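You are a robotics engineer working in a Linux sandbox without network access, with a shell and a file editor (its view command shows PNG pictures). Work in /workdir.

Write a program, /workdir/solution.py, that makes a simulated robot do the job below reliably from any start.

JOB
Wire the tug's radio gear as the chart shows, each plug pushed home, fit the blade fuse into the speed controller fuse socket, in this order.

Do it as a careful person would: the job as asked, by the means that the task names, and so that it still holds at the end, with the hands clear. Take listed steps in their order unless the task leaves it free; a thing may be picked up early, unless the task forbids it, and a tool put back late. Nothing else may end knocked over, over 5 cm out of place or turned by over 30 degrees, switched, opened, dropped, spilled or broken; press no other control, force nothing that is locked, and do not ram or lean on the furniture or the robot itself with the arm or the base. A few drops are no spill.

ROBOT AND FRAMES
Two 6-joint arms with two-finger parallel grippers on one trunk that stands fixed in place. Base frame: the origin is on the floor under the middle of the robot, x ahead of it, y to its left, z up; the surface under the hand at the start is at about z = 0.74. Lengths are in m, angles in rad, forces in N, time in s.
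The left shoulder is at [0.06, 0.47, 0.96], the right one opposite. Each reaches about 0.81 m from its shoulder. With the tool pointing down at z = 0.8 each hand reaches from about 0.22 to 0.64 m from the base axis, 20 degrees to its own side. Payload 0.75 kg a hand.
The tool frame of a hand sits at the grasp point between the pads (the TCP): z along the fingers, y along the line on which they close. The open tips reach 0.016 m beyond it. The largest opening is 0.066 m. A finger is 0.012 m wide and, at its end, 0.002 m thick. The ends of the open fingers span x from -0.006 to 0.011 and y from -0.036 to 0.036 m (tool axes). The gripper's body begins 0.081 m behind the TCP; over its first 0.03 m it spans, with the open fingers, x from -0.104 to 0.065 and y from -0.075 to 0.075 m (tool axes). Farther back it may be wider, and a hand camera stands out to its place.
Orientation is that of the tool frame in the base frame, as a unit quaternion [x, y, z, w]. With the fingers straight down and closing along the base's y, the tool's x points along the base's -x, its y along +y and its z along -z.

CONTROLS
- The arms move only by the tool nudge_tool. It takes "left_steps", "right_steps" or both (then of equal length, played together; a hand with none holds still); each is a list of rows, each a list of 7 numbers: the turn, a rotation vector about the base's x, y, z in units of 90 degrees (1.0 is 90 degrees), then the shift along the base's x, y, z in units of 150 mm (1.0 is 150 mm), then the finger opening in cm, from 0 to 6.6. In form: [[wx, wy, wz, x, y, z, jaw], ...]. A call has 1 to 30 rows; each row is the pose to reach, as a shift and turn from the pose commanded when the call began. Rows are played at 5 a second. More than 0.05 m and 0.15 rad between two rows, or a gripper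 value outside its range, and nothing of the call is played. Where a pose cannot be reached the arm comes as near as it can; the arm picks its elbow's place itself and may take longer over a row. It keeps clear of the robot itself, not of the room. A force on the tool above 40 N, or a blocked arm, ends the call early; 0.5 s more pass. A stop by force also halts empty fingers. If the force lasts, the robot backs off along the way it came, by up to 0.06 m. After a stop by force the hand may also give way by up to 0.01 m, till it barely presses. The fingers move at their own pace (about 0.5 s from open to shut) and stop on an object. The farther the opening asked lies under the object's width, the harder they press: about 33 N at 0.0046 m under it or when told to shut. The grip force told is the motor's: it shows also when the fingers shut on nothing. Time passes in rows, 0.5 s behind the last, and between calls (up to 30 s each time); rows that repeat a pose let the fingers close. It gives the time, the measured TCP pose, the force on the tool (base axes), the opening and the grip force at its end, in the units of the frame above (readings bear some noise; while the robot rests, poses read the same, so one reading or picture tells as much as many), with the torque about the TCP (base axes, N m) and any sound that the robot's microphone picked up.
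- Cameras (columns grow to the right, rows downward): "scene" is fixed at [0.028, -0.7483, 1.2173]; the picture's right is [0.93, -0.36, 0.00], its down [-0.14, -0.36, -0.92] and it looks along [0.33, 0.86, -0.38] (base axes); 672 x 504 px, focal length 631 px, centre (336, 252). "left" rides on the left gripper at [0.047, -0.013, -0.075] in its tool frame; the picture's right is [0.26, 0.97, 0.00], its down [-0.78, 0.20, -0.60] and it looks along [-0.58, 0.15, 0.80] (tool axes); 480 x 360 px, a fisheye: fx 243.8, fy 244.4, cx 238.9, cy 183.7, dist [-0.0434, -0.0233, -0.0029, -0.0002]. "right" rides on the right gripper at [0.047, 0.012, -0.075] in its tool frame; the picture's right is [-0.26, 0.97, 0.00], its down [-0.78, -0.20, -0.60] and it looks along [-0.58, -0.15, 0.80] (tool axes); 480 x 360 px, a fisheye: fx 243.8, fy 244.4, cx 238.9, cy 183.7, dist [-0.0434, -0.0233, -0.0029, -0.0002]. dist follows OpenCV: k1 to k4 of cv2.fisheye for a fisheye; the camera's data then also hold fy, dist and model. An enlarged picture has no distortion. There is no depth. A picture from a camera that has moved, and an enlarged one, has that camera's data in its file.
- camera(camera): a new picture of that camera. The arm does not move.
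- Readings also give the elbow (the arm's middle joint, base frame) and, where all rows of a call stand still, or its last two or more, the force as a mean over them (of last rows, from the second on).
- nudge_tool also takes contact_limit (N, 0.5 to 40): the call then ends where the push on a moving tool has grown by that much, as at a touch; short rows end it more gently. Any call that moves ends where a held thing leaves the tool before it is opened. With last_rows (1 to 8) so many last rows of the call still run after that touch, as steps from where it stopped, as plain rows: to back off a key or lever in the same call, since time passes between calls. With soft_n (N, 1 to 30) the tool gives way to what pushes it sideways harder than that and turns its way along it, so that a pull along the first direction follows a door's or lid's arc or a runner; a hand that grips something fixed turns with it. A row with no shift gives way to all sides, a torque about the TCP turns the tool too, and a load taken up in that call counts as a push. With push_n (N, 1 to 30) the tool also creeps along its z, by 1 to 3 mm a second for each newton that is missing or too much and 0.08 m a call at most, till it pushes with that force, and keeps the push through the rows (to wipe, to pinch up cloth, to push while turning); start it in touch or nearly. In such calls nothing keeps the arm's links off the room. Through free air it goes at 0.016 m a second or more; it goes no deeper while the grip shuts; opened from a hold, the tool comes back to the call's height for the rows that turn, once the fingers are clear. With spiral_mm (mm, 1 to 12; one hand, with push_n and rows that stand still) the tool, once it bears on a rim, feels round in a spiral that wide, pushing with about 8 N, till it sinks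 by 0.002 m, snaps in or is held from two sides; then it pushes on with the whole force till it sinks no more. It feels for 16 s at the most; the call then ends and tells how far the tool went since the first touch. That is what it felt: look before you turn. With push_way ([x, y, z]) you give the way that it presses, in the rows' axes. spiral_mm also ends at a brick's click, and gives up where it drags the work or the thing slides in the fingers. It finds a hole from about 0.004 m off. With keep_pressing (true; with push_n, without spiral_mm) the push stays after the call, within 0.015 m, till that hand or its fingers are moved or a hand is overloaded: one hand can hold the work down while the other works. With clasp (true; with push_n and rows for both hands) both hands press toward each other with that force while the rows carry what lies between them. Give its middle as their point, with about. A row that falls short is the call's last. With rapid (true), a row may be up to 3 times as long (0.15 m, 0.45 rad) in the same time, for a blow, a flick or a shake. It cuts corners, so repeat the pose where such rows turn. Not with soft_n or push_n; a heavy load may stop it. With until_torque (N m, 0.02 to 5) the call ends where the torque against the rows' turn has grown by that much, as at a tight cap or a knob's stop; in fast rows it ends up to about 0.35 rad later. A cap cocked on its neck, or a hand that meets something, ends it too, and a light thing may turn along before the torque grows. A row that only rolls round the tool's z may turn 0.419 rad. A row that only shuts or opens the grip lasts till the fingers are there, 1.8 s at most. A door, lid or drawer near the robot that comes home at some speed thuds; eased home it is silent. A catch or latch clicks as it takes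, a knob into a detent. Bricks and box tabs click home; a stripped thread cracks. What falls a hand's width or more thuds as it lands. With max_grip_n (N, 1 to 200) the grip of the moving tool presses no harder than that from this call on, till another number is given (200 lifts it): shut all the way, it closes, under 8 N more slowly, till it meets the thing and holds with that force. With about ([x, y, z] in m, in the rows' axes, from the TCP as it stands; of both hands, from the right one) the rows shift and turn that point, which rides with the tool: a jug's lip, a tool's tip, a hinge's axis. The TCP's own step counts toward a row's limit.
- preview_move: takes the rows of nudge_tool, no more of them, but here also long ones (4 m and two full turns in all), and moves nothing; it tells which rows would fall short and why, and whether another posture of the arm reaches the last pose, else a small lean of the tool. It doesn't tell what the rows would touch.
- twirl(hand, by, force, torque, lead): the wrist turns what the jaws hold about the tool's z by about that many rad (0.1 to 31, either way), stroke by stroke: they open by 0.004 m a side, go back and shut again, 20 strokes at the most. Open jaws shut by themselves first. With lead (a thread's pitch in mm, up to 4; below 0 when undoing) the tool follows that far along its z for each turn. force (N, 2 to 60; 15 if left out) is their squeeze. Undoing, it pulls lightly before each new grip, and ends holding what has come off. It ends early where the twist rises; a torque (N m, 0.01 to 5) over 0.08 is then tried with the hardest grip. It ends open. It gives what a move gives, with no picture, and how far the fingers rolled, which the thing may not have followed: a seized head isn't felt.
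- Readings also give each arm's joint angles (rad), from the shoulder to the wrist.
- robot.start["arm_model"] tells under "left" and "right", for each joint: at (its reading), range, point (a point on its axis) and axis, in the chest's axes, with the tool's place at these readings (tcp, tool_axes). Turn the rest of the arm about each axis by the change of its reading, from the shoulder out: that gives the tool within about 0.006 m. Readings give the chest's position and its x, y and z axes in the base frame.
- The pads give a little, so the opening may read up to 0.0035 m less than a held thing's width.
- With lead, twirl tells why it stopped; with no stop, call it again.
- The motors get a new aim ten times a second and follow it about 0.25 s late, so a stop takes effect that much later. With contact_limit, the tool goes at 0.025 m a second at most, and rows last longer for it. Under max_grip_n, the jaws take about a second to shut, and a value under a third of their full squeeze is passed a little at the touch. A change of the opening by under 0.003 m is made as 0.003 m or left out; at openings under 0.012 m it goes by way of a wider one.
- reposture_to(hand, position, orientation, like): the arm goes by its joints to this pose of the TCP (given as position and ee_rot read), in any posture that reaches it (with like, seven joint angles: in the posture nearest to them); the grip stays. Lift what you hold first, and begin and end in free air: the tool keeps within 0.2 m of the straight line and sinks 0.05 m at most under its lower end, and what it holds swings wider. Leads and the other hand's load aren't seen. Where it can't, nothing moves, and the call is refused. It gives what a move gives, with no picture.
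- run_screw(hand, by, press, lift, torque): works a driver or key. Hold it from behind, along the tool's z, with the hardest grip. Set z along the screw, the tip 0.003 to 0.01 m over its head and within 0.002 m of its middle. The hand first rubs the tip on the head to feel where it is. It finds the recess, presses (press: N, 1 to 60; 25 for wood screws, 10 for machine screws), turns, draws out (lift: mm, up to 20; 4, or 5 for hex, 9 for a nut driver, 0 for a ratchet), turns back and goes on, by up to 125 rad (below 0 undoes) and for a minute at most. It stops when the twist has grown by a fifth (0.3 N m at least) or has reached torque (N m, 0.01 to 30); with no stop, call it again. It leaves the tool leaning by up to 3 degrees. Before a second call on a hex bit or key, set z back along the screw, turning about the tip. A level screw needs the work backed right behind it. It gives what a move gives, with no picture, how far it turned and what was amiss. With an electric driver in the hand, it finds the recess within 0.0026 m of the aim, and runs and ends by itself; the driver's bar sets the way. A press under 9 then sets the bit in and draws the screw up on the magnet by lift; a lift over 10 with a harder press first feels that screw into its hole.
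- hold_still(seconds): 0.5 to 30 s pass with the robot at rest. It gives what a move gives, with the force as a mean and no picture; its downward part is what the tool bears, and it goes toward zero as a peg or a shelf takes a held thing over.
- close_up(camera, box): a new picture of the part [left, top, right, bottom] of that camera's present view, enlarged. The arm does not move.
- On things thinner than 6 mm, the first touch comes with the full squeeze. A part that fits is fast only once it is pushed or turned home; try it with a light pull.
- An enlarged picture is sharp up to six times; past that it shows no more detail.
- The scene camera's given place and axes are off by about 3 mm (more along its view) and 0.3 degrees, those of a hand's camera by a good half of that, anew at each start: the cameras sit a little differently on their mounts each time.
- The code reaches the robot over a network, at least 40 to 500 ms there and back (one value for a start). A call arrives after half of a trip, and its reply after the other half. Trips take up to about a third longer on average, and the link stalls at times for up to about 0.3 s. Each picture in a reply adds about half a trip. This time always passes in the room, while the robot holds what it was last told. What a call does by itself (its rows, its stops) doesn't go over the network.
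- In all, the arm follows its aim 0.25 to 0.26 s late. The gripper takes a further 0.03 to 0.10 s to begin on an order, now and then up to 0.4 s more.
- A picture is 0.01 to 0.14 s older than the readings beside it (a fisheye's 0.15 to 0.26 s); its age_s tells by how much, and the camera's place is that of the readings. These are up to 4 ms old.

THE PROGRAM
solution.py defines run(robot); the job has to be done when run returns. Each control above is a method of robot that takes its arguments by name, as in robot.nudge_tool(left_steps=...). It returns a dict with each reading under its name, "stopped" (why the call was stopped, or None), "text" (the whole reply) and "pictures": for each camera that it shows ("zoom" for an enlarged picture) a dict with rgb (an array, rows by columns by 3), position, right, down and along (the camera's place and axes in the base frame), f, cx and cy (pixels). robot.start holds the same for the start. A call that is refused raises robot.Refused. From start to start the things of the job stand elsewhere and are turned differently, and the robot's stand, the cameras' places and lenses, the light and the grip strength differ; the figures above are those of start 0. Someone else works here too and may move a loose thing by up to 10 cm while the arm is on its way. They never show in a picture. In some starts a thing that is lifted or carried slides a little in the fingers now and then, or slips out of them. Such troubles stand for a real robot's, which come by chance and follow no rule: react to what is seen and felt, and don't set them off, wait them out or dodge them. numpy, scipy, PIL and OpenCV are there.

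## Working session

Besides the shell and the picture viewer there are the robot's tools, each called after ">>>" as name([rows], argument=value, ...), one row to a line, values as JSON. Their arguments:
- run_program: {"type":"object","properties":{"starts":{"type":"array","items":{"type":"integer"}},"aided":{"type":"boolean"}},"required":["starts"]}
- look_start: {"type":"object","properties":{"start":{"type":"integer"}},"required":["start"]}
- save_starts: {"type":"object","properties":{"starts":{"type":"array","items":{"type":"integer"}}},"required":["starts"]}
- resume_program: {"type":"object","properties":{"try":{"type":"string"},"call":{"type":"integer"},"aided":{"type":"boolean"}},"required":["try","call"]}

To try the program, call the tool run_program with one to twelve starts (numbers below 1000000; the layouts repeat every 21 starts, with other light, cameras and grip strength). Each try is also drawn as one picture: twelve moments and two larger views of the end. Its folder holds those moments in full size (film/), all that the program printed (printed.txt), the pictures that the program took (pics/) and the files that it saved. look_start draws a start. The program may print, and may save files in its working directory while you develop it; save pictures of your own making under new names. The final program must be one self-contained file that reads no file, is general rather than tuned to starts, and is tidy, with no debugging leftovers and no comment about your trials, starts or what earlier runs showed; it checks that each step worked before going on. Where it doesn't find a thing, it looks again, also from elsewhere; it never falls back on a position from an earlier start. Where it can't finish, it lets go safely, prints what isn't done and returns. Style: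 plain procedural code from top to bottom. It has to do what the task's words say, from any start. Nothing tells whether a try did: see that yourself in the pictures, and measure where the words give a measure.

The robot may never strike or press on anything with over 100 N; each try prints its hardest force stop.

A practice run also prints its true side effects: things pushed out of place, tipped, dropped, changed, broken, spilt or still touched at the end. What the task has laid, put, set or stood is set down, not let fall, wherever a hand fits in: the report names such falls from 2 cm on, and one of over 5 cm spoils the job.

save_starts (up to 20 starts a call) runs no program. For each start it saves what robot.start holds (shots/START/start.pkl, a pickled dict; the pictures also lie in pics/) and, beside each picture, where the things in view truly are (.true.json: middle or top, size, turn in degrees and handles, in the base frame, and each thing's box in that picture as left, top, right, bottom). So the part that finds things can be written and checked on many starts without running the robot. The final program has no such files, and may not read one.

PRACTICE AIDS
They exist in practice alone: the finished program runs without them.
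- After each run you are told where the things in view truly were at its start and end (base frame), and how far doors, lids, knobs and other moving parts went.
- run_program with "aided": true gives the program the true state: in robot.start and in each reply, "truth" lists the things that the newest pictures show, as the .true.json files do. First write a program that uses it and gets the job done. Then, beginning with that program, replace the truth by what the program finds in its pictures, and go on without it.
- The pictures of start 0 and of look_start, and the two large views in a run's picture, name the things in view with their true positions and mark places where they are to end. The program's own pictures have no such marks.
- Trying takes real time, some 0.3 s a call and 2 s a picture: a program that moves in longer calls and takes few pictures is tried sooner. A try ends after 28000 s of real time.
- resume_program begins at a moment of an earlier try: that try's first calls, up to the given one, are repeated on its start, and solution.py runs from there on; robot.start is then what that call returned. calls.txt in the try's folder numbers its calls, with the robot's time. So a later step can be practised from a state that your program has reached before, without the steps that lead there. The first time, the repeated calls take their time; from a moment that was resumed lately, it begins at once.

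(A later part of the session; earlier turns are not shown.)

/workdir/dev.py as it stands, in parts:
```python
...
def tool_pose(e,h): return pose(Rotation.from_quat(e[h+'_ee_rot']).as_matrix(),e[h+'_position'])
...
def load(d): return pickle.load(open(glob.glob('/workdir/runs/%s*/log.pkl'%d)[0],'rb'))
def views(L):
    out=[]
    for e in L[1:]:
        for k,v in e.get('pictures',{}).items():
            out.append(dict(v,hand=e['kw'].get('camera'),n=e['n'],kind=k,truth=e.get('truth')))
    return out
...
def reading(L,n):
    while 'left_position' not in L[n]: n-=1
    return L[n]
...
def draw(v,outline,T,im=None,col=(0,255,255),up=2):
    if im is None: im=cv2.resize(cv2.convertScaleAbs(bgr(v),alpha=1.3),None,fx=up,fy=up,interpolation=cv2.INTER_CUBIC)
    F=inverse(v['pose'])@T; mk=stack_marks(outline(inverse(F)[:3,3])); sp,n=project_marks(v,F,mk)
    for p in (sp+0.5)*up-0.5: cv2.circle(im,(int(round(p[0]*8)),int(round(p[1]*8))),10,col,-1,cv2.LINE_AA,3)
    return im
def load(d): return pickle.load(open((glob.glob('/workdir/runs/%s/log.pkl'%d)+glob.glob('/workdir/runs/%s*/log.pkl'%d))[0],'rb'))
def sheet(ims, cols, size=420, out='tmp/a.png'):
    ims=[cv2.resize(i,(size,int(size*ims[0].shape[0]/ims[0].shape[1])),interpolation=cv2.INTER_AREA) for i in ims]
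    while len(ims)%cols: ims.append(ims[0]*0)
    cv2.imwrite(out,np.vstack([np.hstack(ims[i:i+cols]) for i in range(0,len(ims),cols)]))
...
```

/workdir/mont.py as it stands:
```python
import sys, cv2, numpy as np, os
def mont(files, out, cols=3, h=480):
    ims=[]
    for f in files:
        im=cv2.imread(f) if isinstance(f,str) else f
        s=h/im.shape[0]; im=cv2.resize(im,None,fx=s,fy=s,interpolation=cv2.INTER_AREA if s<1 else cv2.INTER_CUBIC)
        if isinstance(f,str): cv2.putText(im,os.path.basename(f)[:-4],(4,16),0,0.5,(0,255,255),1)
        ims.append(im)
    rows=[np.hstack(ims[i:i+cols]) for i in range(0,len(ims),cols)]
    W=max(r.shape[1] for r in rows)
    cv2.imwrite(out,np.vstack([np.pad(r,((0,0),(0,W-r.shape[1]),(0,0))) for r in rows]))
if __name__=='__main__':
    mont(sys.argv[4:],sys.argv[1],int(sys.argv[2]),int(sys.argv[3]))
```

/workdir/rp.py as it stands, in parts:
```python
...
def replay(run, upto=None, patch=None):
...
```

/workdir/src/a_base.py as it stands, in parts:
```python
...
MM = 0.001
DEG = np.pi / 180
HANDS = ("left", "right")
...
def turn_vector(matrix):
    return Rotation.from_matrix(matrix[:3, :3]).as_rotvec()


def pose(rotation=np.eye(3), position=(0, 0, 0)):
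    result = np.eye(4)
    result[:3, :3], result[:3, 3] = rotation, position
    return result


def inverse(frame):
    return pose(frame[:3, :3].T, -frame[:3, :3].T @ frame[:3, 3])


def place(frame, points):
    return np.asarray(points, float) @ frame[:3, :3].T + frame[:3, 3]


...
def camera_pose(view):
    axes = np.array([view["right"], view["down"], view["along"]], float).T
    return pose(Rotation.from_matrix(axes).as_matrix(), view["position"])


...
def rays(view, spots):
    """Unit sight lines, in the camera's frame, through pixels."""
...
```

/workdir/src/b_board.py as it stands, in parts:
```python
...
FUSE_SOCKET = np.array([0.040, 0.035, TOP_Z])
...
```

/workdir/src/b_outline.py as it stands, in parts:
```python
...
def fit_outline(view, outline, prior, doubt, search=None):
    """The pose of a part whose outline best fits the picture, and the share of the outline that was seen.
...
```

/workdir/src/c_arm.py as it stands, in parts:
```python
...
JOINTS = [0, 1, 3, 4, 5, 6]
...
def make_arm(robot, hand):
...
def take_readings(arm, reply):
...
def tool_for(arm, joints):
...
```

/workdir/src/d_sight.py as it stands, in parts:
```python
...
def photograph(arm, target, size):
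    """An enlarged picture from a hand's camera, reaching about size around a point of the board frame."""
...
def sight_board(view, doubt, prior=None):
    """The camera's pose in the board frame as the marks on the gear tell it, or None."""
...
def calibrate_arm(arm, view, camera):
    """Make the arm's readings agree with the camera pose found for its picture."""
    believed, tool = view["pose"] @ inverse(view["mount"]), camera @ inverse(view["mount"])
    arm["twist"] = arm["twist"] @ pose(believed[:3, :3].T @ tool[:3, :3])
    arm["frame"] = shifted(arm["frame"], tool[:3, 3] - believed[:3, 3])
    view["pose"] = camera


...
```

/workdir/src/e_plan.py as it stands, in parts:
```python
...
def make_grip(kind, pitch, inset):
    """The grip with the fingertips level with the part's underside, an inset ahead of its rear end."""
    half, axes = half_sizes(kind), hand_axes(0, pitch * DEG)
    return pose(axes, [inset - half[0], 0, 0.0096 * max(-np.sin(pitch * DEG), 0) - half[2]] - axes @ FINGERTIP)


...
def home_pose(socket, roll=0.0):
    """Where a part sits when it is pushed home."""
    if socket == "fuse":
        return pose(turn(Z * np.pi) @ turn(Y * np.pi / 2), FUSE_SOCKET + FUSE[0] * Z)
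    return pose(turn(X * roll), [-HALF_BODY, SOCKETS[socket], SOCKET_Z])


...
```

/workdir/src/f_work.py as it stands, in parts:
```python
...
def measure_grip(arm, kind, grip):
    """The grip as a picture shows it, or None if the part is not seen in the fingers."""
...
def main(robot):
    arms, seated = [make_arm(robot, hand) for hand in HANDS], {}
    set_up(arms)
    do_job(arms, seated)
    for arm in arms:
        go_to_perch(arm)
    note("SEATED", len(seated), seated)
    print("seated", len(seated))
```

View /workdir/tmp/a.png

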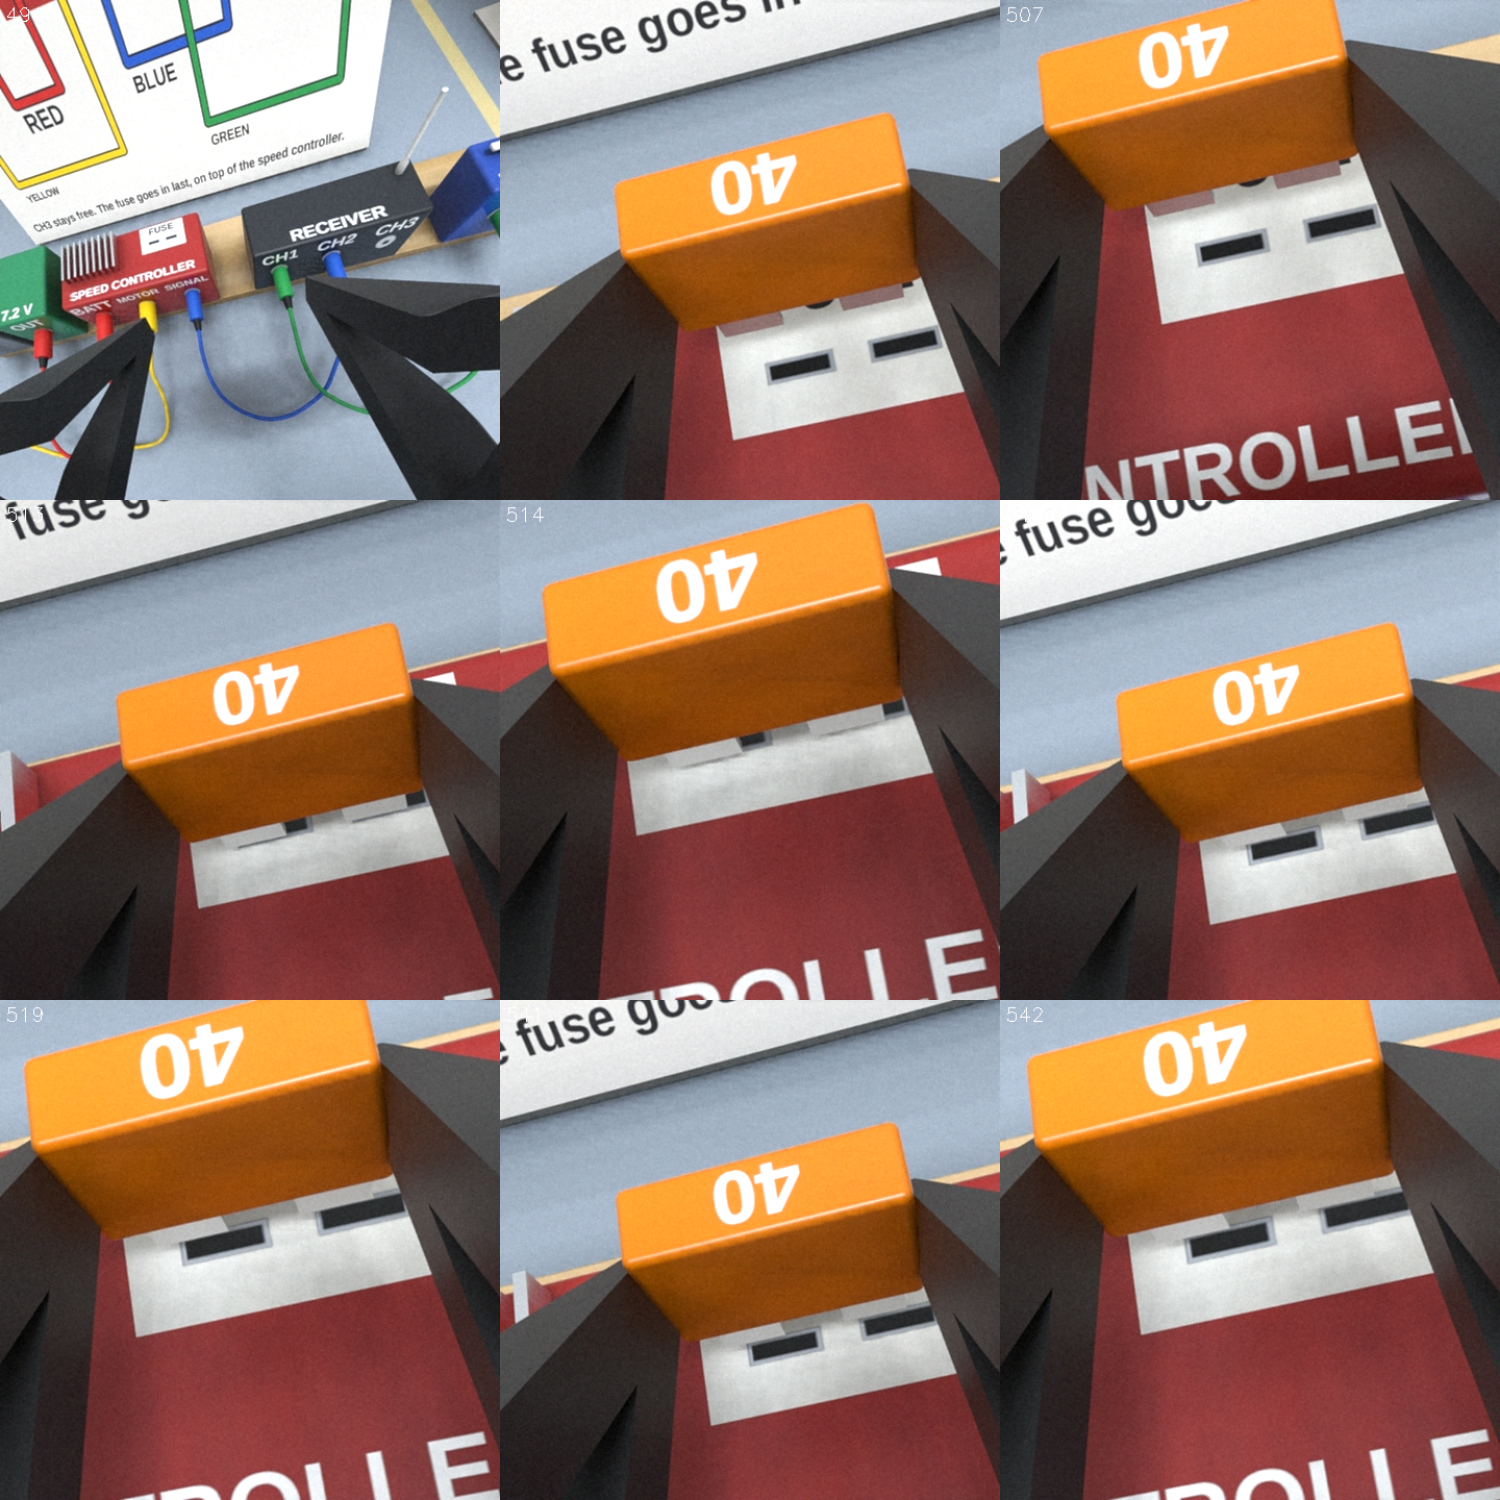

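```bash
cd /workdir; cat > hand.py <<'E'
"""Rebuild the arms of a logged run after set_up, and views by hand."""
from dev import *
import rp
def arms_of(run, upto=19):
    arms=[]
    def patch(G):
        old=G['make_arm']
        def mk(r,h):
            a=old(r,h); arms.append(a); return a
        G['make_arm']=mk
    rp.replay(run,upto,patch)
    return {a['hand']:a for a in arms}
def view_at(arm,L,n):
    take_readings(arm,reading(L,n))
    class R:
        def close_up(s,**k): return L[n]
    arm['robot']=R()
    return photograph(arm,np.zeros(3),0.03)
E
cat > t19.py <<'E'
from hand import *
run='029_start17'
L=load(run); A=arms_of(run); a=A['right']
print(a['offset'],turn_vector(a['twist'])/DEG,a['frame'][:3,3], A['left']['offset'])
v=view_at(a,L,491); cam=sight_board(v,(2*DEG,0.003)); print(cam[:3,3]-v['pose'][:3,3]); calibrate_arm(a,v,cam)
print(turn_vector(a['twist'])/DEG,a['frame'][:3,3])
ims=[]
grip=make_grip('orange',37,0.010)
for n in (506,518,541):
    v=view_at(a,L,n)
    class R:
        def close_up(s,**k): return L[n]
    note=print
    import dev; dev.note=print
    grip=measure_grip(a,'orange',grip)
    tool = v["pose"] @ inverse(v["mount"]); P=tool@inverse(grip); print('fuse',P[:3,3],turn_vector(P@inverse(home_pose('fuse')))/DEG, 'grip',inverse(grip)[:3,3])
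    ims.append(draw(v,fuse_outline,P))
    v=view_at(a,L,n+1)
    lab,seen=fit_outline(v, label_outline, pose(position=FUSE_SOCKET), [1e-4] * 3 + [0.004, 0.004, 0.01 / 3],{3: (0.01, 17), 4: (0.01, 17)})
    print(lab[:3,3]-FUSE_SOCKET,seen)
    ims.append(draw(v,label_outline,lab))
sheet(ims,2,700)
E
./py t19.py
```

```text
[0.0008 0.0035 0.0002] [-1.197   0.0355  0.2296] [-0.5163  0.1001 -0.7383] [ 0.0015 -0.0001 -0.0026]
[ 0.0031 -0.0085 -0.0019]
[-0.5835 -0.9071  0.3423] [-0.5146  0.0925 -0.7406]
  held [ 0.0884 -0.7233  0.1202] [ 0.5757 -0.0431 -1.4861] 0.9146341463414634
fuse [0.0397 0.0377 0.1108] [-0.0944  0.8857 -0.1962] grip [ 0.0054 -0.      0.0147]
[-0.0006 -0.0002 -0.0008] 0.8823529411764706
  held [ 0.097  -0.1011 -0.0246] [ 0.1779 -0.151  -0.079 ] 0.9146341463414634
fuse [0.0383 0.0375 0.0983] [-0.1177 -0.1936  0.0632] grip [ 0.0053 -0.0002  0.0149]
[-0.0006  0.     -0.0013] 0.8529411764705882
  held [ 0.0463  0.1832 -0.063 ] [-0.1853  0.0423 -0.0032] 0.926829268292683
fuse [0.0384 0.0377 0.0986] [ 0.1997 -0.1185  0.0206] grip [ 0.0055 -0.0002  0.0148]
[-0.0004  0.0002 -0.0015] 0.8529411764705882
```

View /workdir/tmp/a.png

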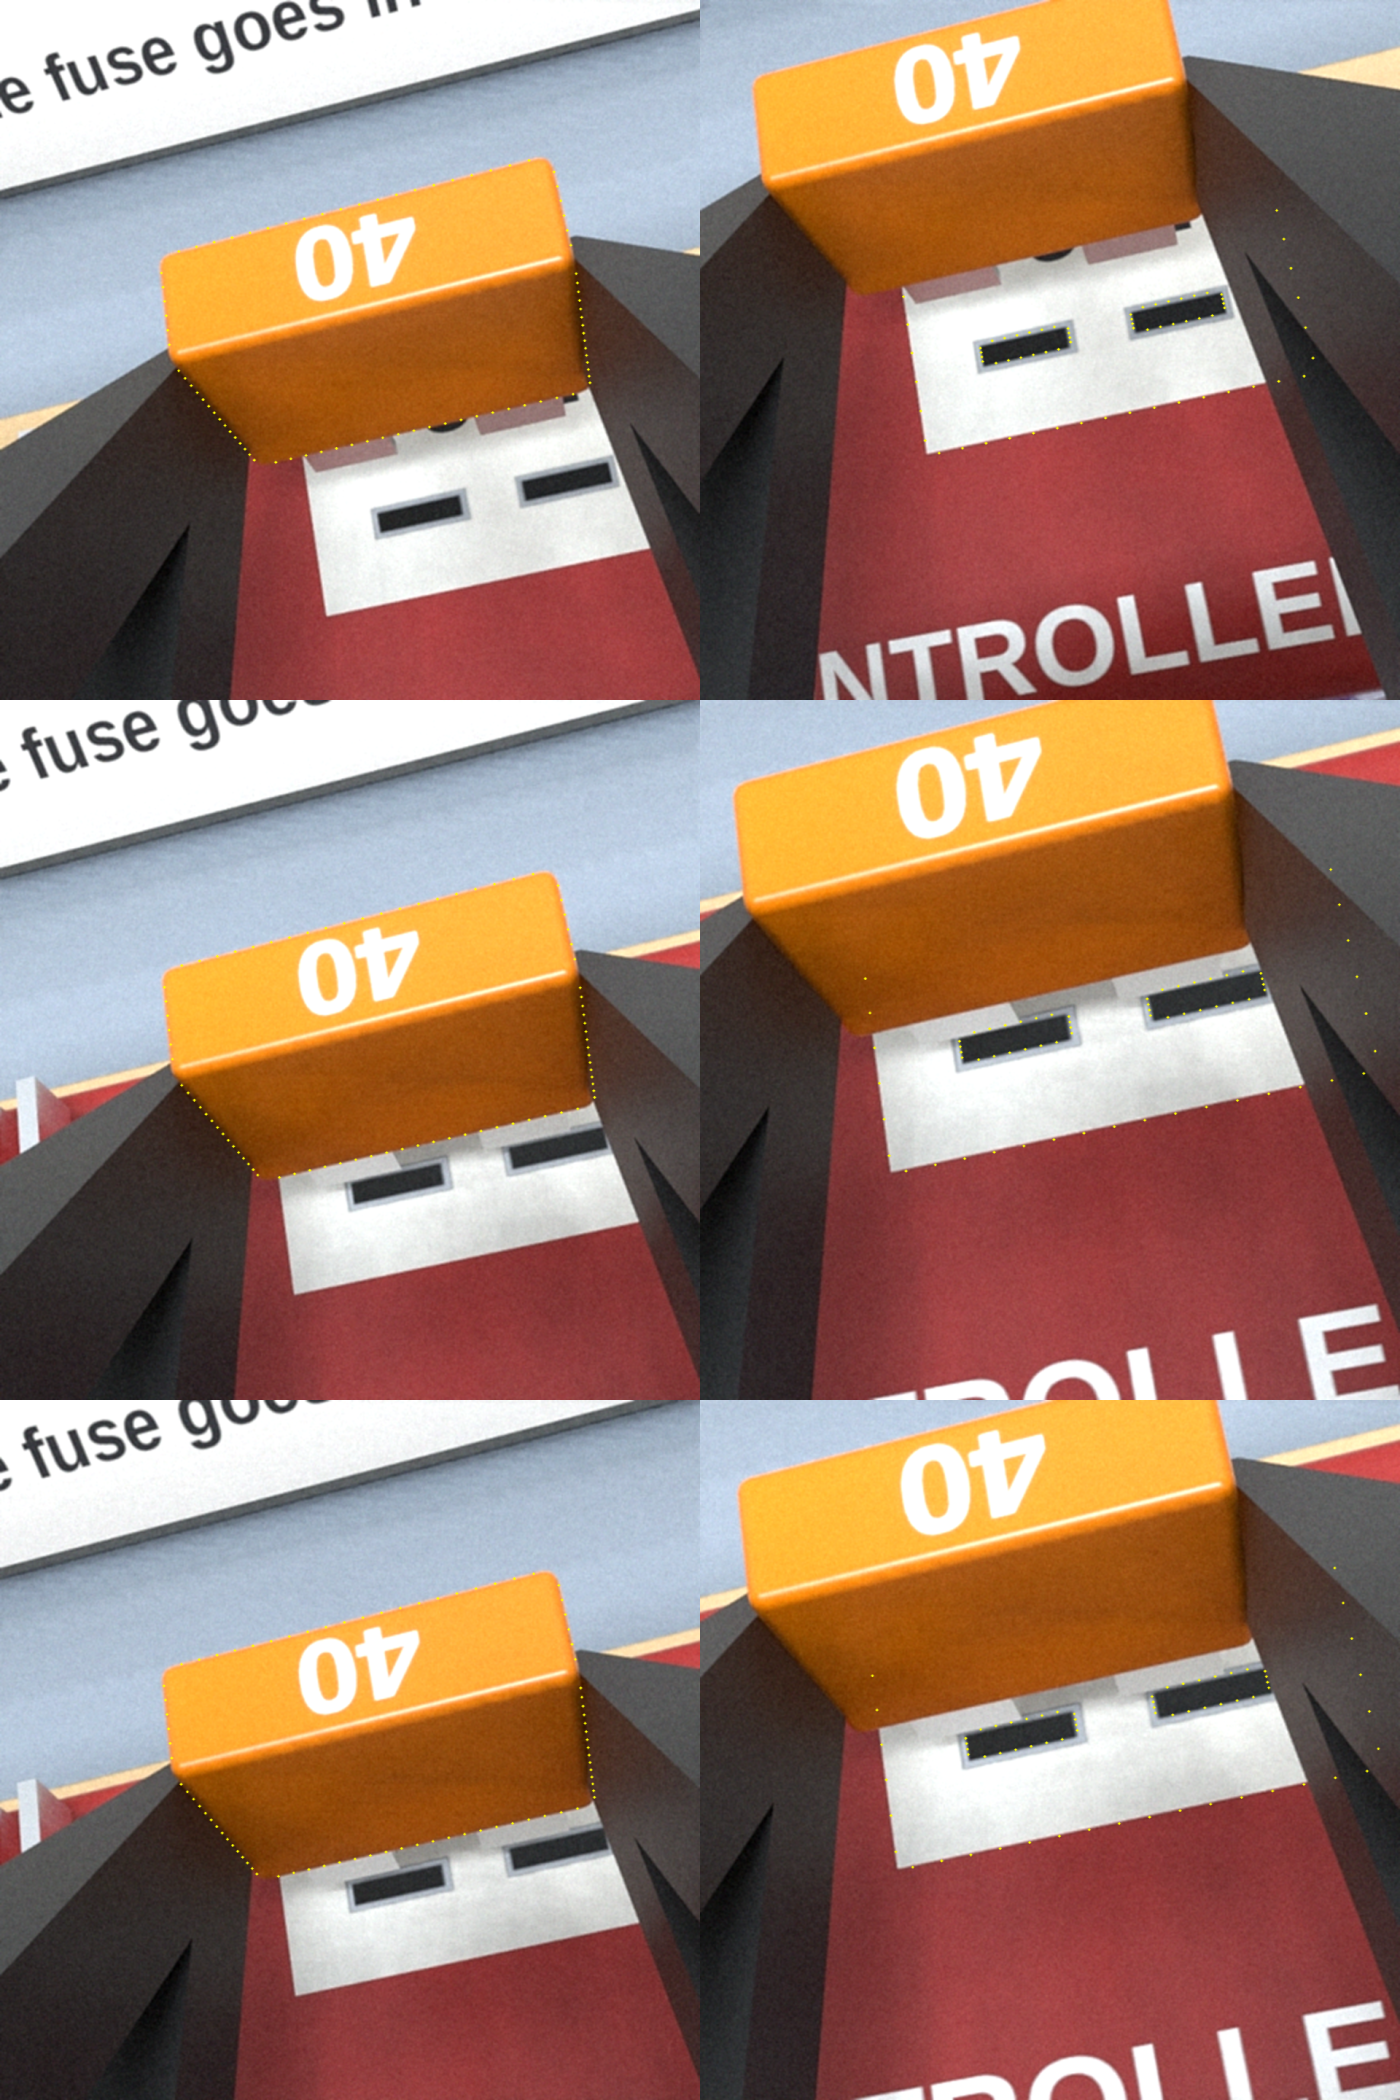

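```bash
cd /workdir; cat > t19.py <<'E'
from hand import *
for run in ['029_start17','029_start3','029_start4','029_start1','029_start5','029_start8','029_start13','029_start18']:
  L=load(run)
  class R: start=L[0]
  for h in HANDS:
    a=make_arm(R,h); C=[];W=[]
    for v in views(L)[:300]:
        if v['hand']==h and v['kind']=='zoom':
            T=tool_pose(reading(L,v['n']),h)
            M=inverse(T)@camera_pose(v)
            C.append(np.r_[(M[:3,3]-a['mount'][:3,3])/MM]); W.append(T[:3,:3]@C[-1])
    C=np.array(C);W=np.array(W)
    print(run,h,len(C),'mount',a['mount'][:3,3]/MM,'tool-frame creep',np.round(np.median(C,0),2),np.round(C.std(0),2),'world',np.round(np.median(W,0),2),np.round(W.std(0),2), np.round(abs(W).max(0),1))
  if run.endswith('17'):
    for v in views(L):
        if 480<v['n']<545:
            T=tool_pose(reading(L,v['n']),v['hand']); a=make_arm(R,v['hand'])
            print(v['n'],v['hand'],np.round((v['position']-place(T,a['mount'][:3,3]))/MM,2), v.get('age_s'))
E
./py t19.py
```

```text
029_start17 left 66 mount [ 46.7551 -12.5381 -75.8038] tool-frame creep [ 0.2  -0.09  0.22] [0.2  0.19 0.15] world [-0.14 -0.17 -0.16] [0.23 0.17 0.16] [0.6 0.7 0.7]
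029_start17 right 234 mount [ 47.5692  13.7972 -74.5341] tool-frame creep [-1.19 -2.27 -0.46] [0.83 1.27 0.45] world [-1.26  2.24 -0.37] [0.83 1.23 0.4 ] [2.1 3.  1.1]
486 left [-0.33 -0.14 -0.49] 0.198
487 right [-0.45  0.5   0.16] 0.198
488 right [-0.45  0.5   0.26] 0.186
491 right [-1.4   2.87 -0.75] 0.169
494 right [ 0.21 -0.07 -0.24] 0.178
496 right [0.26 0.52 0.32] 0.18
506 right [-1.57  2.55 -0.61] 0.177
507 right [-1.57  2.55 -0.61] 0.183
513 right [-1.45  2.85 -0.78] 0.191
514 right [-1.45  2.85 -0.78] 0.167
518 right [-1.16  2.19 -0.85] 0.183
519 right [-1.26  2.19 -0.95] 0.169
534 right [-1.47  2.48 -0.8 ] 0.194
535 right [-1.47  2.48 -0.7 ] 0.18
541 right [-1.43  2.76 -0.84] 0.185
542 right [-1.43  2.76 -0.94] 0.172
029_start3 left 128 mount [ 47.1549 -12.7935 -75.7232] tool-frame creep [ 0.05  0.27 -0.04] [0.21 0.19 0.2 ] world [-0.08  0.24 -0.01] [0.21 0.23 0.2 ] [0.6 0.7 0.6]
029_start3 right 100 mount [ 46.0226  12.1646 -74.3424] tool-frame creep [ 0.25 -0.15 -0.26] [0.32 0.41 0.23] world [-0.24 -0.19  0.18] [0.4  0.46 0.23] [1.3 1.8 0.7]
029_start4 left 81 mount [ 48.3507 -12.6488 -75.0415] tool-frame creep [-0.03 -0.19  0.15] [0.18 0.24 0.19] world [ 0.01 -0.18 -0.12] [0.2  0.23 0.2 ] [0.6 0.7 0.7]
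029_start4 right 55 mount [ 45.5743  11.6944 -74.5138] tool-frame creep [ 0.58 -0.08  0.27] [0.33 0.51 0.18] world [-0.5  -0.09 -0.38] [0.52 0.45 0.18] [2.3 2.  0.8]
029_start1 left 156 mount [ 47.1044 -12.5467 -75.4022] tool-frame creep [ 0.01  0.02 -0.36] [0.26 0.21 0.23] world [-0.05 -0.05  0.36] [0.2  0.22 0.25] [0.7 0.7 1.4]
029_start1 right 53 mount [ 45.5225  12.8426 -74.8146] tool-frame creep [ 0.31 -0.26  0.32] [0.37 0.32 0.22] world [-0.25 -0.2  -0.41] [0.26 0.47 0.22] [1.2 2.1 1.3]
029_start5 left 125 mount [ 47.41   -12.6425 -76.1004] tool-frame creep [-0.39  0.09  0.36] [0.23 0.18 0.17] world [ 0.42 -0.03 -0.25] [0.2  0.27 0.2 ] [0.9 0.9 0.7]
029_start5 right 74 mount [ 46.8382  14.0923 -74.4008] tool-frame creep [ 0.15 -0.37  0.3 ] [0.58 0.4  0.4 ] world [-0.11 -0.12 -0.38] [0.5  0.62 0.4 ] [2.  2.  2.2]
029_start8 left 80 mount [ 47.4047 -12.4929 -75.4785] tool-frame creep [-0.36  0.01 -0.21] [0.22 0.15 0.26] world [0.26 0.08 0.29] [0.23 0.17 0.27] [0.7 0.6 0.9]
029_start8 right 83 mount [ 48.0756  12.054  -74.8971] tool-frame creep [ 0.18 -0.07 -0.11] [0.68 0.63 0.29] world [-0.4  -0.14 -0.  ] [0.55 0.42 0.36] [2.2 1.3 1.1]
029_start13 left 74 mount [ 46.9811 -12.2356 -75.6522] tool-frame creep [ 0.08 -0.18 -0.  ] [0.25 0.2  0.19] world [-0.04 -0.12  0.04] [0.32 0.22 0.21] [1.1 0.7 0.6]
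029_start13 right 61 mount [ 48.1926  13.1945 -74.4287] tool-frame creep [-0.25  0.1  -0.56] [0.36 0.47 0.21] world [0.1  0.12 0.63] [0.47 0.42 0.23] [1.7 1.9 1.3]
029_start18 left 90 mount [ 47.1302 -12.3866 -75.8197] tool-frame creep [-0.04 -0.12  0.17] [0.19 0.16 0.18] world [ 0.09 -0.13 -0.09] [0.19 0.17 0.19] [0.5 0.7 0.6]
029_start18 right 45 mount [ 46.7434  13.6869 -74.7394] tool-frame creep [ 0.17 -0.38  0.  ] [0.41 0.47 0.22] world [-0.17 -0.25 -0.06] [0.53 0.6  0.2 ] [2.  1.7 0.4]
```

```bash
cd /workdir; cat > t19.py <<'E'
from hand import *
for run in ['029_start17','029_start5']:
  L=load(run)
  class R: start=L[0]
  for h in ['right']:
    a=make_arm(R,h); last=None
    for v in views(L)[:130]:
        if v['hand']==h and v['kind']=='zoom':
            r=reading(L,v['n'])
            if r['n']==last: continue
            last=r['n']
            T=tool_pose(r,h); box=np.array(L[v['n']]['kw']['box'],float)
            C=T@a['mount']; ray=C[:3,:3]@rays(a['lens'],(box[:2]+box[2:])/2)
            q=np.array(r[h+'_joint angles'])[JOINTS]
            print(v['n'],'creep',np.round((v['position']-C[:3,3])/MM,1),'rot',np.round(np.cross(ray,v['along'])/DEG,1),'fk',np.round((tool_for(a,q)-T)[:3,3]/MM,1),'p',np.round(T[:3,3],2),np.round(q,2))
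E
./py t19.py | head -75
```

```text
9 creep [0.  0.1 0.2] rot [ -1.4 -11.9   1.5] fk [-0.5  0.2  0.6] p [ 0.3  -0.17  1.02] [0.83 0.17 1.5  0.13 1.59 0.83]
11 creep [-0.7  0.3  0.2] rot [-3.  -9.8 -3.7] fk [-0.2 -0.  -0.4] p [ 0.3  -0.17  1.02] [ 1.16 -0.08  1.9  -0.57  1.14  1.34]
13 creep [-0.5 -0.5 -0.1] rot [-2.4 -9.7 -1.2] fk [-0.2  0.4 -0.2] p [ 0.47 -0.25  0.93] [ 0.52  0.27  1.69 -0.04  0.94  0.56]
16 creep [0.  0.1 0.5] rot [ -4.3 -18.3   1.7] fk [-0.5  0.3 -0.4] p [ 0.28 -0.23  1.17] [ 0.96 -0.07  1.3  -0.23  1.88  0.87]
22 creep [0.4 0.5 0.2] rot [  7.2 -14.1  -2.9] fk [-0.5  0.2 -0.3] p [0.33 0.11 0.79] [ 1.22  0.97  1.03 -0.43  0.71  0.75]
24 creep [0.3 0.2 0.2] rot [  9.7 -15.4  -2.3] fk [-0.1 -0.1 -0.1] p [0.34 0.13 0.79] [ 1.14  1.03  0.87 -0.05  0.75  0.5 ]
37 creep [-0.3  0.5  0.3] rot [ -5.9 -17.8   0.7] fk [-0.7  0.3 -0.1] p [ 0.29 -0.23  1.16] [ 0.96 -0.03  1.27 -0.24  1.93  0.85]
95 creep [-0.1  0.3  0.2] rot [ -5.9 -17.8   0.5] fk [-0.1  0.1  0.3] p [ 0.29 -0.23  1.17] [ 0.96 -0.04  1.27 -0.25  1.92  0.85]
142 creep [-0.3  0.2  0.1] rot [ -5.9 -17.8   0.5] fk [-0.6  0.   0.2] p [ 0.29 -0.23  1.17] [ 0.96 -0.04  1.27 -0.25  1.92  0.85]
148 creep [0.8 1.8 0.2] rot [11.7 -2.6  0.7] fk [-0.5  0.2 -0.1] p [ 0.39 -0.04  0.8 ] [ 0.87  0.77  1.27  0.14  0.96 -0.7 ]
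150 creep [0.9 1.4 0. ] rot [11.9 -3.6 -0.1] fk [-0.4 -0.  -0.2] p [ 0.4  -0.02  0.78] [ 0.89  0.85  1.21  0.12  0.91 -0.69]
158 creep [-0.1 -0.2 -0.3] rot [-1.1 -5.3 -0.7] fk [-0.  -0.1 -0.2] p [ 0.46 -0.07  0.79] [ 0.81  0.78  1.3  -0.1   0.84  0.88]
162 creep [-0.3  0.2 -0.3] rot [-1.2 -6.7 -0.5] fk [-0.2  0.4 -0.2] p [ 0.47 -0.08  0.79] [ 0.78  0.81  1.24 -0.1   0.86  0.86]
195 creep [ 0.  -0.4 -0. ] rot [ -4.  -18.6   2. ] fk [ 0.2 -0.3 -0.2] p [ 0.28 -0.22  1.17] [ 0.96 -0.05  1.25 -0.22  1.91  0.87]
201 creep [-1.8  0.8 -0.1] rot [-18.5   2.3  -1.5] fk [-0.1 -0.5 -0.4] p [ 0.35 -0.27  0.8 ] [ 0.7   0.38  2.   -0.2   0.9   2.21]
203 creep [-1.8  0.9 -0. ] rot [-11.    0.5  -0.2] fk [-0.7 -0.4 -0.7] p [ 0.35 -0.27  0.78] [ 0.72  0.46  1.99 -0.25  0.84  2.28]
209 creep [-0.1 -0.2  0.2] rot [-1.1 -5.3  0.2] fk [ 0.2 -0.1  0.5] p [ 0.46 -0.2   0.79] [ 0.66  0.59  1.65 -0.21  0.76  0.8 ]
215 creep [-0.4  0.2 -0.1] rot [-1.3 -5.5 -0.1] fk [-0.  -0.4 -0. ] p [ 0.47 -0.2   0.79] [ 0.64  0.61  1.61 -0.2   0.77  0.77]
245 creep [-0.5 -0.2  0.1] rot [ -4.  -18.3   2. ] fk [-0.4 -0.3  0. ] p [ 0.28 -0.23  1.17] [ 0.96 -0.05  1.27 -0.23  1.89  0.87]
251 creep [-1.8  1.2  0.3] rot [-17.9   5.4  -1.5] fk [-0.1 -0.2 -0.1] p [ 0.32 -0.31  0.81] [ 0.64  0.28  2.16 -0.16  0.84  2.29]
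253 creep [-1.9  1.3  0.2] rot [-11.1   2.2  -0.1] fk [-0.9  0.2 -0.4] p [ 0.33 -0.31  0.78] [ 0.66  0.38  2.15 -0.24  0.78  2.38]
260 creep [-0.3  0.1  0.1] rot [-1.2 -5.4  0. ] fk [-0.2 -0.4 -0.2] p [ 0.46 -0.33  0.79] [ 0.38  0.44  1.95 -0.17  0.57  0.52]
264 creep [-0.1 -0.   0.1] rot [-1.2 -4.6 -0.1] fk [ 0.3 -0.3  0. ] p [ 0.47 -0.33  0.79] [ 0.36  0.45  1.91 -0.16  0.6   0.49]
294 creep [-0.2  0.2  0.1] rot [ -4.8 -18.    1.5] fk [-0.1 -0.1 -0.4] p [ 0.29 -0.23  1.16] [ 0.96 -0.04  1.3  -0.24  1.88  0.87]
299 creep [-1.9  1.3  0.1] rot [-20.9  -1.3  -3. ] fk [0.3 0.4 0.1] p [ 0.36 -0.2   0.81] [ 0.9   0.56  1.7  -0.36  1.14  2.31]
301 creep [-1.6  0.9  0.2] rot [-10.7  -1.3  -0.8] fk [ 0.  -0.1 -0.4] p [ 0.36 -0.2   0.78] [ 0.88  0.62  1.7  -0.36  1.05  2.3 ]
308 creep [-0.3 -0.2 -0.2] rot [-1.1 -4.9 -1.5] fk [-0.2  0.2 -0.2] p [ 0.46 -0.03  0.79] [ 0.87  0.8   1.31 -0.19  0.63  1.04]
315 creep [-0.4 -0.2 -0.3] rot [-1.2 -4.8 -1.6] fk [-0.6  0.1 -0.8] p [ 0.47 -0.03  0.79] [ 0.84  0.82  1.27 -0.14  0.64  0.98]
349 creep [-0.3  0.3  0.3] rot [ -3.5 -18.8   2.4] fk [-0.2 -0.1 -0.2] p [ 0.29 -0.22  1.18] [ 0.96 -0.04  1.24 -0.22  1.91  0.86]
355 creep [ 0.8  2.  -0. ] rot [11.9  1.9  1.4] fk [-0.1 -0.1 -0.5] p [ 0.32 -0.09  0.8 ] [ 0.93  0.55  1.7   0.17  0.81 -1.  ]
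357 creep [ 0.8  2.1 -0. ] rot [11.3 -0.  -0.5] fk [-0.  0.  0.] p [ 0.32 -0.08  0.77] [ 0.93  0.61  1.7   0.22  0.71 -1.06]
364 creep [-0.5  0.3  0. ] rot [-1.2 -5.4  0. ] fk [-0.7  0.9  0.2] p [ 0.46 -0.15  0.79] [ 0.74  0.67  1.5  -0.21  0.83  0.86]
371 creep [-0.4  0.1  0. ] rot [-1.1 -5.6  0.1] fk [-0.6  0.3 -0.5] p [ 0.47 -0.16  0.8 ] [ 0.71  0.68  1.48 -0.22  0.84  0.85]
400 creep [-0.4  0.3  0.2] rot [ -4.  -18.6   1.9] fk [-0.3 -0.1 -0.1] p [ 0.28 -0.23  1.17] [ 0.96 -0.05  1.27 -0.22  1.9   0.87]
460 creep [-0.1 -0.1  0.2] rot [ -3.9 -18.5   2. ] fk [-0.5  0.1  0.3] p [ 0.29 -0.22  1.17] [ 0.96 -0.05  1.27 -0.22  1.9   0.87]
473 creep [-1.7  2.1  0. ] rot [-9.8 18.4  0.1] fk [-0.4  0.  -0.5] p [ 0.53 -0.47  0.8 ] [ 0.01  0.65  1.5  -0.01  1.05  2.4 ]
475 creep [-2.1  1.9  0.2] rot [-8.  11.6  1. ] fk [-0.1 -0.4  0.3] p [ 0.53 -0.47  0.78] [ 0.01  0.67  1.55 -0.02  0.94  2.4 ]
487 creep [-0.5  0.5  0.2] rot [ -5.2 -17.6   1.2] fk [-0.8  0.3 -0.3] p [ 0.29 -0.23  1.16] [ 0.94 -0.03  1.3  -0.2   1.9   0.86]
491 creep [-1.4  2.9 -0.8] rot [3.7 9.4 2.2] fk [-0.1 -0.1 -0.5] p [ 0.43 -0.11  0.9 ] [ 1.05  0.45  1.76 -1.18  0.83 -1.3 ]
494 creep [ 0.2 -0.1 -0.2] rot [ 13.8 -20.7   0. ] fk [-0.5 -0.5 -0.6] p [ 0.36 -0.37  0.82] [ 0.07  0.11  2.59  1.7   0.38 -2.27]
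496 creep [0.3 0.5 0.3] rot [  9.1 -12.7  -0.7] fk [-0.3  0.4  0.2] p [ 0.37 -0.36  0.77] [ 0.11  0.31  2.55  2.07  0.42 -2.7 ]
506 creep [-1.6  2.6 -0.6] rot [0.1 9.3 1.6] fk [ 0.1 -0.5 -0.6] p [ 0.54 -0.06  0.86] [ 0.91  0.82  1.27 -1.17  0.76 -1.46]
513 creep [-1.4  2.9 -0.8] rot [-0.   9.9  1.7] fk [-0.4  0.5 -0.1] p [ 0.54 -0.06  0.84] [ 0.92  0.83  1.3  -1.24  0.74 -1.38]
518 creep [-1.2  2.2 -0.9] rot [0.  9.9 1.7] fk [-0.1 -0.1 -0.7] p [ 0.54 -0.06  0.84] [ 0.92  0.84  1.29 -1.24  0.74 -1.38]
534 creep [-1.5  2.5 -0.8] rot [-0.   9.9  1.7] fk [ 0.2 -0.1 -0.2] p [ 0.54 -0.06  0.86] [ 0.92  0.81  1.29 -1.22  0.75 -1.41]
9 creep [ 0.3 -0.4  0.1] rot [ -1.2 -12.5   1.5] fk [-0.1  0.1  0.2] p [ 0.3  -0.17  1.03] [0.83 0.16 1.5  0.13 1.6  0.83]
11 creep [-0.5  0.2 -0.1] rot [-3.  -9.8 -3.6] fk [-0.  -0.4  0. ] p [ 0.3  -0.17  1.02] [ 1.15 -0.08  1.89 -0.56  1.14  1.33]
13 creep [ 0.1 -0.5 -0.1] rot [-2.6 -8.8 -1.2] fk [-0.2 -0.3 -0.7] p [ 0.45 -0.09  0.92] [ 0.78  0.56  1.27 -0.06  1.08  0.91]
16 creep [-0.1 -0.5 -0.1] rot [ -7.1 -16.9  -4.6] fk [-0.1 -0.2  0. ] p [ 0.28 -0.17  1.17] [ 0.95 -0.05  1.28 -0.05  1.68  1.05]
37 creep [-0.2  0.2 -0.5] rot [ -7.1 -16.9  -4.6] fk [-0.2  0.3  0.2] p [ 0.28 -0.17  1.17] [ 0.95 -0.05  1.27 -0.05  1.69  1.05]
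42 creep [-1.2  1.7 -0.1] rot [-16.4   1.6  -4.4] fk [-0.   0.9  0.1] p [ 0.46 -0.13  0.8 ] [ 0.81  0.88  1.09 -0.29  1.29  2.23]
44 creep [-1.2  1.5  0.1] rot [-10.1   0.5  -0.6] fk [0.1 0.5 0.6] p [ 0.46 -0.13  0.78] [0.7  0.79 1.3  0.02 0.97 2.03]
56 creep [-0.1 -0.1 -0.5] rot [ -6.9 -16.9  -4. ] fk [ 0.3  0.3 -0.4] p [ 0.28 -0.16  1.16] [ 0.95 -0.    1.24 -0.02  1.71  1.05]
110 creep [-0.1 -0.3 -0.4] rot [ -6.9 -16.9  -4. ] fk [-0.1 -0.3  0.1] p [ 0.28 -0.16  1.16] [ 0.95 -0.01  1.24 -0.02  1.71  1.05]
114 creep [-1.4  1.6  0. ] rot [-19.6  -0.4  -4.8] fk [-0.   0.2 -0.1] p [ 0.36 -0.1   0.81] [ 1.02  0.74  1.35 -0.34  1.26  2.43]
116 creep [-0.9  1.7 -0.3] rot [-11.3  -0.3  -1.7] fk [-0.3  0.4 -0.4] p [ 0.36 -0.1   0.77] [ 1.    0.76  1.42 -0.29  1.1   2.45]
125 creep [-0.2 -0.5 -0.6] rot [-1.7 -5.7 -1.4] fk [0.1 0.8 0.6] p [ 0.45 -0.04  0.8 ] [ 0.88  0.76  1.36 -0.24  0.66  1.16]
132 creep [ 0.1 -0.4 -0.5] rot [-1.7 -4.9 -1.6] fk [-0.1  0.1 -0.2] p [ 0.46 -0.05  0.8 ] [ 0.85  0.76  1.36 -0.2   0.66  1.1 ]
166 creep [-0.2 -0.1 -0.3] rot [ -6.2 -17.4  -3.7] fk [ 0.4  0.2 -0.1] p [ 0.29 -0.16  1.17] [ 0.96 -0.02  1.23 -0.06  1.7   1.06]
216 creep [-0.2  0.1 -0.3] rot [ -6.3 -17.4  -3.7] fk [-0.2  0.6 -0.1] p [ 0.29 -0.16  1.17] [ 0.96 -0.02  1.24 -0.05  1.69  1.06]
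240 creep [-0.3 -0.  -0.3] rot [ -6.2 -17.4  -3.6] fk [-0.3  0.5 -0. ] p [ 0.29 -0.16  1.17] [ 0.96 -0.02  1.24 -0.05  1.69  1.06]
245 creep [-1.5  2.   0. ] rot [-21.1   4.   -3.4] fk [0.2 0.5 0.1] p [ 0.32 -0.02  0.8 ] [ 1.11  0.91  1.01 -0.2   1.42  2.66]
247 creep [-1.1  2.  -0.1] rot [-14.6   1.7  -0.6] fk [-0.5  0.6 -0.3] p [ 0.32 -0.02  0.77] [ 1.11  0.9   1.13 -0.15  1.23  2.67]
257 creep [-0.  -0.3 -0.3] rot [-2.1 -9.7  0.1] fk [ 0.4 -0.1  0.3] p [ 0.46 -0.18  0.79] [ 0.66  0.61  1.61 -0.12  0.72  0.84]
264 creep [-0.1 -0.  -0.3] rot [-2.2 -8.7 -0.5] fk [-0.   0.5  0.2] p [ 0.47 -0.18  0.8 ] [ 0.65  0.6   1.65 -0.19  0.65  0.87]
271 creep [-0.2  0.1 -0.3] rot [-2.2 -8.8 -0.5] fk [-0.3  0.1 -0.3] p [ 0.48 -0.18  0.8 ] [ 0.64  0.6   1.62 -0.15  0.7   0.82]
274 creep [-0.1 -0.4 -0.2] rot [-2.2 -8.6 -0.3] fk [ 0.2 -0.3  0. ] p [ 0.47 -0.18  0.8 ] [ 0.64  0.61  1.6  -0.11  0.74  0.8 ]
302 creep [ 0.1 -0.2 -0.2] rot [ -6.5 -17.   -4.1] fk [-0.   0.3  0.6] p [ 0.28 -0.16  1.17] [ 0.98 -0.04  1.27 -0.06  1.68  1.07]
306 creep [-1.   1.4  0.1] rot [-22.8  -0.4  -0.3] fk [ 0.7 -0.3 -0.3] p [0.34 0.02 0.8 ] [ 1.08  0.95  0.9  -0.09  1.3   2.47]
308 creep [-1.   1.3 -0.2] rot [-16.9  -0.8  -0.1] fk [-0.3  0.2 -0.4] p [0.33 0.03 0.78] [ 1.09  0.97  0.95 -0.07  1.21  2.45]
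323 creep [ 0.  -0.  -0.7] rot [ -6.5 -17.3  -3.9] fk [-0.2  0.2  0.1] p [ 0.28 -0.16  1.17] [ 0.95 -0.01  1.22 -0.02  1.72  1.04]
326 creep [ 2.   0.1 -0.4] rot [12.3 -9.  -1.2] fk [ 0.2 -0.2 -0.6] p [ 0.33 -0.11  0.8 ] [ 0.86  0.46  1.89  0.31  0.57 -0.49]
328 creep [ 1.8  0.2 -0.2] rot [12.3 -9.  -0.9] fk [-0.3  0.3 -0.1] p [ 0.35 -0.1   0.78] [ 0.84  0.52  1.9   0.49  0.39 -0.67]
338 creep [ 0.  -0.2 -0.5] rot [-2.  -8.9 -2.7] fk [-0.3  0.2 -0.2] p [ 0.46 -0.    0.8 ] [ 0.88  0.83  1.24 -0.12  0.59  1.1 ]
345 creep [ 0.  -0.5 -0.4] rot [ -2.5 -10.9  -3.3] fk [ 0.   0.1 -0.3] p [ 0.48 -0.01  0.8 ] [ 0.84  0.84  1.21 -0.08  0.61  1.04]
```

```bash
cd /workdir; cat > t19.py <<'E'
from hand import *
for run in ['029_start17']:
  L=load(run)
  class R: start=L[0]
  for h in ['right','left']:
    a=make_arm(R,h); last=None; k=0
    for v in views(L)[:130]:
        if v['hand']==h and v['kind']=='zoom':
            r=reading(L,v['n'])
            if r['n']==last: continue
            last=r['n']; k+=1
            if k%3: continue
            T=tool_pose(r,h); box=np.array(L[v['n']]['kw']['box'],float)
            C=T@a['mount']; ray=C[:3,:3]@rays(a['lens'],(box[:2]+box[2:])/2)
            print(v['n'],'creep',np.round((v['position']-C[:3,3])/MM,1),'rot',np.round(turn_vector(inverse(C)@camera_pose(v))/DEG,2),v['f'],v['cx'],v['cy'],box, np.round(np.cross(ray,camera_pose(v)[:3,:3]@rays(v,[239.5,239.5]))/DEG,1))
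E
./py t19.py | head -75
```

```text
13 creep [-0.5 -0.5 -0.1] rot [-0.05  0.08 -0.06] 237.4 244.0 335.9 [ 96.   0. 379. 282.] [ 2.7 11.6  1.4]
24 creep [0.3 0.2 0.2] rot [-0.04  0.02  0.01] 825.3 302.6 546.7 [166.  48. 282. 164.] [-1.3  1.7  0.1]
142 creep [-0.3  0.2  0.1] rot [-0.01  0.07 -0.06] 378.0 212.4 439.5 [145.   0. 351. 206.] [3.3 8.3 0.1]
158 creep [-0.1 -0.2 -0.3] rot [-0.02  0.03 -0.07] 883.8 245.5 333.0 [176.  99. 299. 222.] [0.1 0.6 0.1]
201 creep [-1.8  0.8 -0.1] rot [-0.12  0.06 -0.08] 537.3 214.7 474.5 [164.  21. 329. 186.] [ 4.5 -0.8  0.5]
215 creep [-0.4  0.2 -0.1] rot [-0.06 -0.04 -0.06] 907.2 243.5 337.4 [178. 100. 298. 220.] [ 0.1  0.5 -0. ]
253 creep [-1.9  1.3  0.2] rot [-0.16  0.06 -0.05] 869.8 245.6 430.7 [177.  76. 298. 196.] [ 1.  -0.2  0. ]
294 creep [-0.2  0.2  0.1] rot [-0.06  0.03 -0.1 ] 377.3 237.9 434.1 [136.   0. 343. 206.] [ 2.1  7.9 -0.6]
308 creep [-0.3 -0.2 -0.2] rot [-0.07  0.09 -0.04] 893.3 243.5 329.9 [177. 101. 299. 222.] [0.1 0.4 0.2]
355 creep [ 0.8  2.  -0. ] rot [-0.17  0.05  0.04] 603.5 279.0 394.7 [146.  53. 308. 215.] [-2.6 -0.6 -0.4]
371 creep [-0.4  0.1  0. ] rot [-0.01  0.03  0.01] 907.2 247.8 339.5 [177.  99. 297. 220.] [ 0.1  0.6 -0. ]
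473 creep [-1.7  2.1  0. ] rot [-0.22 -0.   -0.07] 496.8 236.2 489.3 [155.   9. 325. 179.] [ 2.5 -4.7 -0. ]
491 creep [-1.4  2.9 -0.8] rot [-0.28  0.06  0.02] 233.9 212.6 340.0 [106.   0. 390. 283.] [ -5.9 -11.6  -3.4]
506 creep [-1.6  2.6 -0.6] rot [-0.2   0.1  -0.02] 863.4 261.9 396.0 [172.  83. 295. 206.] [-0.  -0.9 -0.2]
534 creep [-1.5  2.5 -0.8] rot [-0.22  0.06 -0.04] 868.0 264.3 407.0 [172.  81. 294. 203.] [ 0.  -0.9 -0.1]
7 creep [-0.1 -0.  -0.7] rot [-0.09 -0.    0.01] 230.1 239.6 329.4 [ 95.   0. 383. 288.] [-3.7 11.2 -1.3]
43 creep [-0.  -0.2 -0.5] rot [-0.19  0.03  0.11] 506.5 273.6 479.2 [144.  15. 313. 184.] [-5.2 -0.8 -1.1]
62 creep [-0.1 -0.2  0. ] rot [-0.08 -0.07 -0.06] 894.3 245.8 356.3 [177.  95. 298. 215.] [-0.3  0.5 -0.2]
103 creep [ 0.3  0.1 -0.1] rot [-0.08 -0.14 -0.11] 865.2 260.5 459.9 [174.  69. 294. 189.] [ 1.2  0.5 -0.4]
141 creep [-0.2 -0.2 -0.1] rot [-0.05  0.08 -0.08] 394.5 239.6 446.6 [139.   0. 339. 199.] [-2.2  7.3 -1.7]
293 creep [-0.  -0.4 -0.2] rot [-0.07  0.02 -0.02] 394.5 239.6 446.6 [139.   0. 339. 199.] [-2.2  7.3 -1.6]
405 creep [ 0.3 -0.7 -0. ] rot [-0.26  0.11 -0.04] 503.8 250.8 468.7 [149.  16. 322. 188.] [-3.9 -3.  -0.2]
426 creep [-0.2 -0.2 -0.3] rot [-0.04  0.09 -0.02] 883.8 243.4 361.4 [177.  93. 299. 214.] [-0.2  0.7 -0. ]
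486 creep [-0.3 -0.1 -0.5] rot [-0.12  0.08  0.02] 391.3 256.3 446.8 [133.   0. 334. 201.] [-3.   7.3 -2.1]
```

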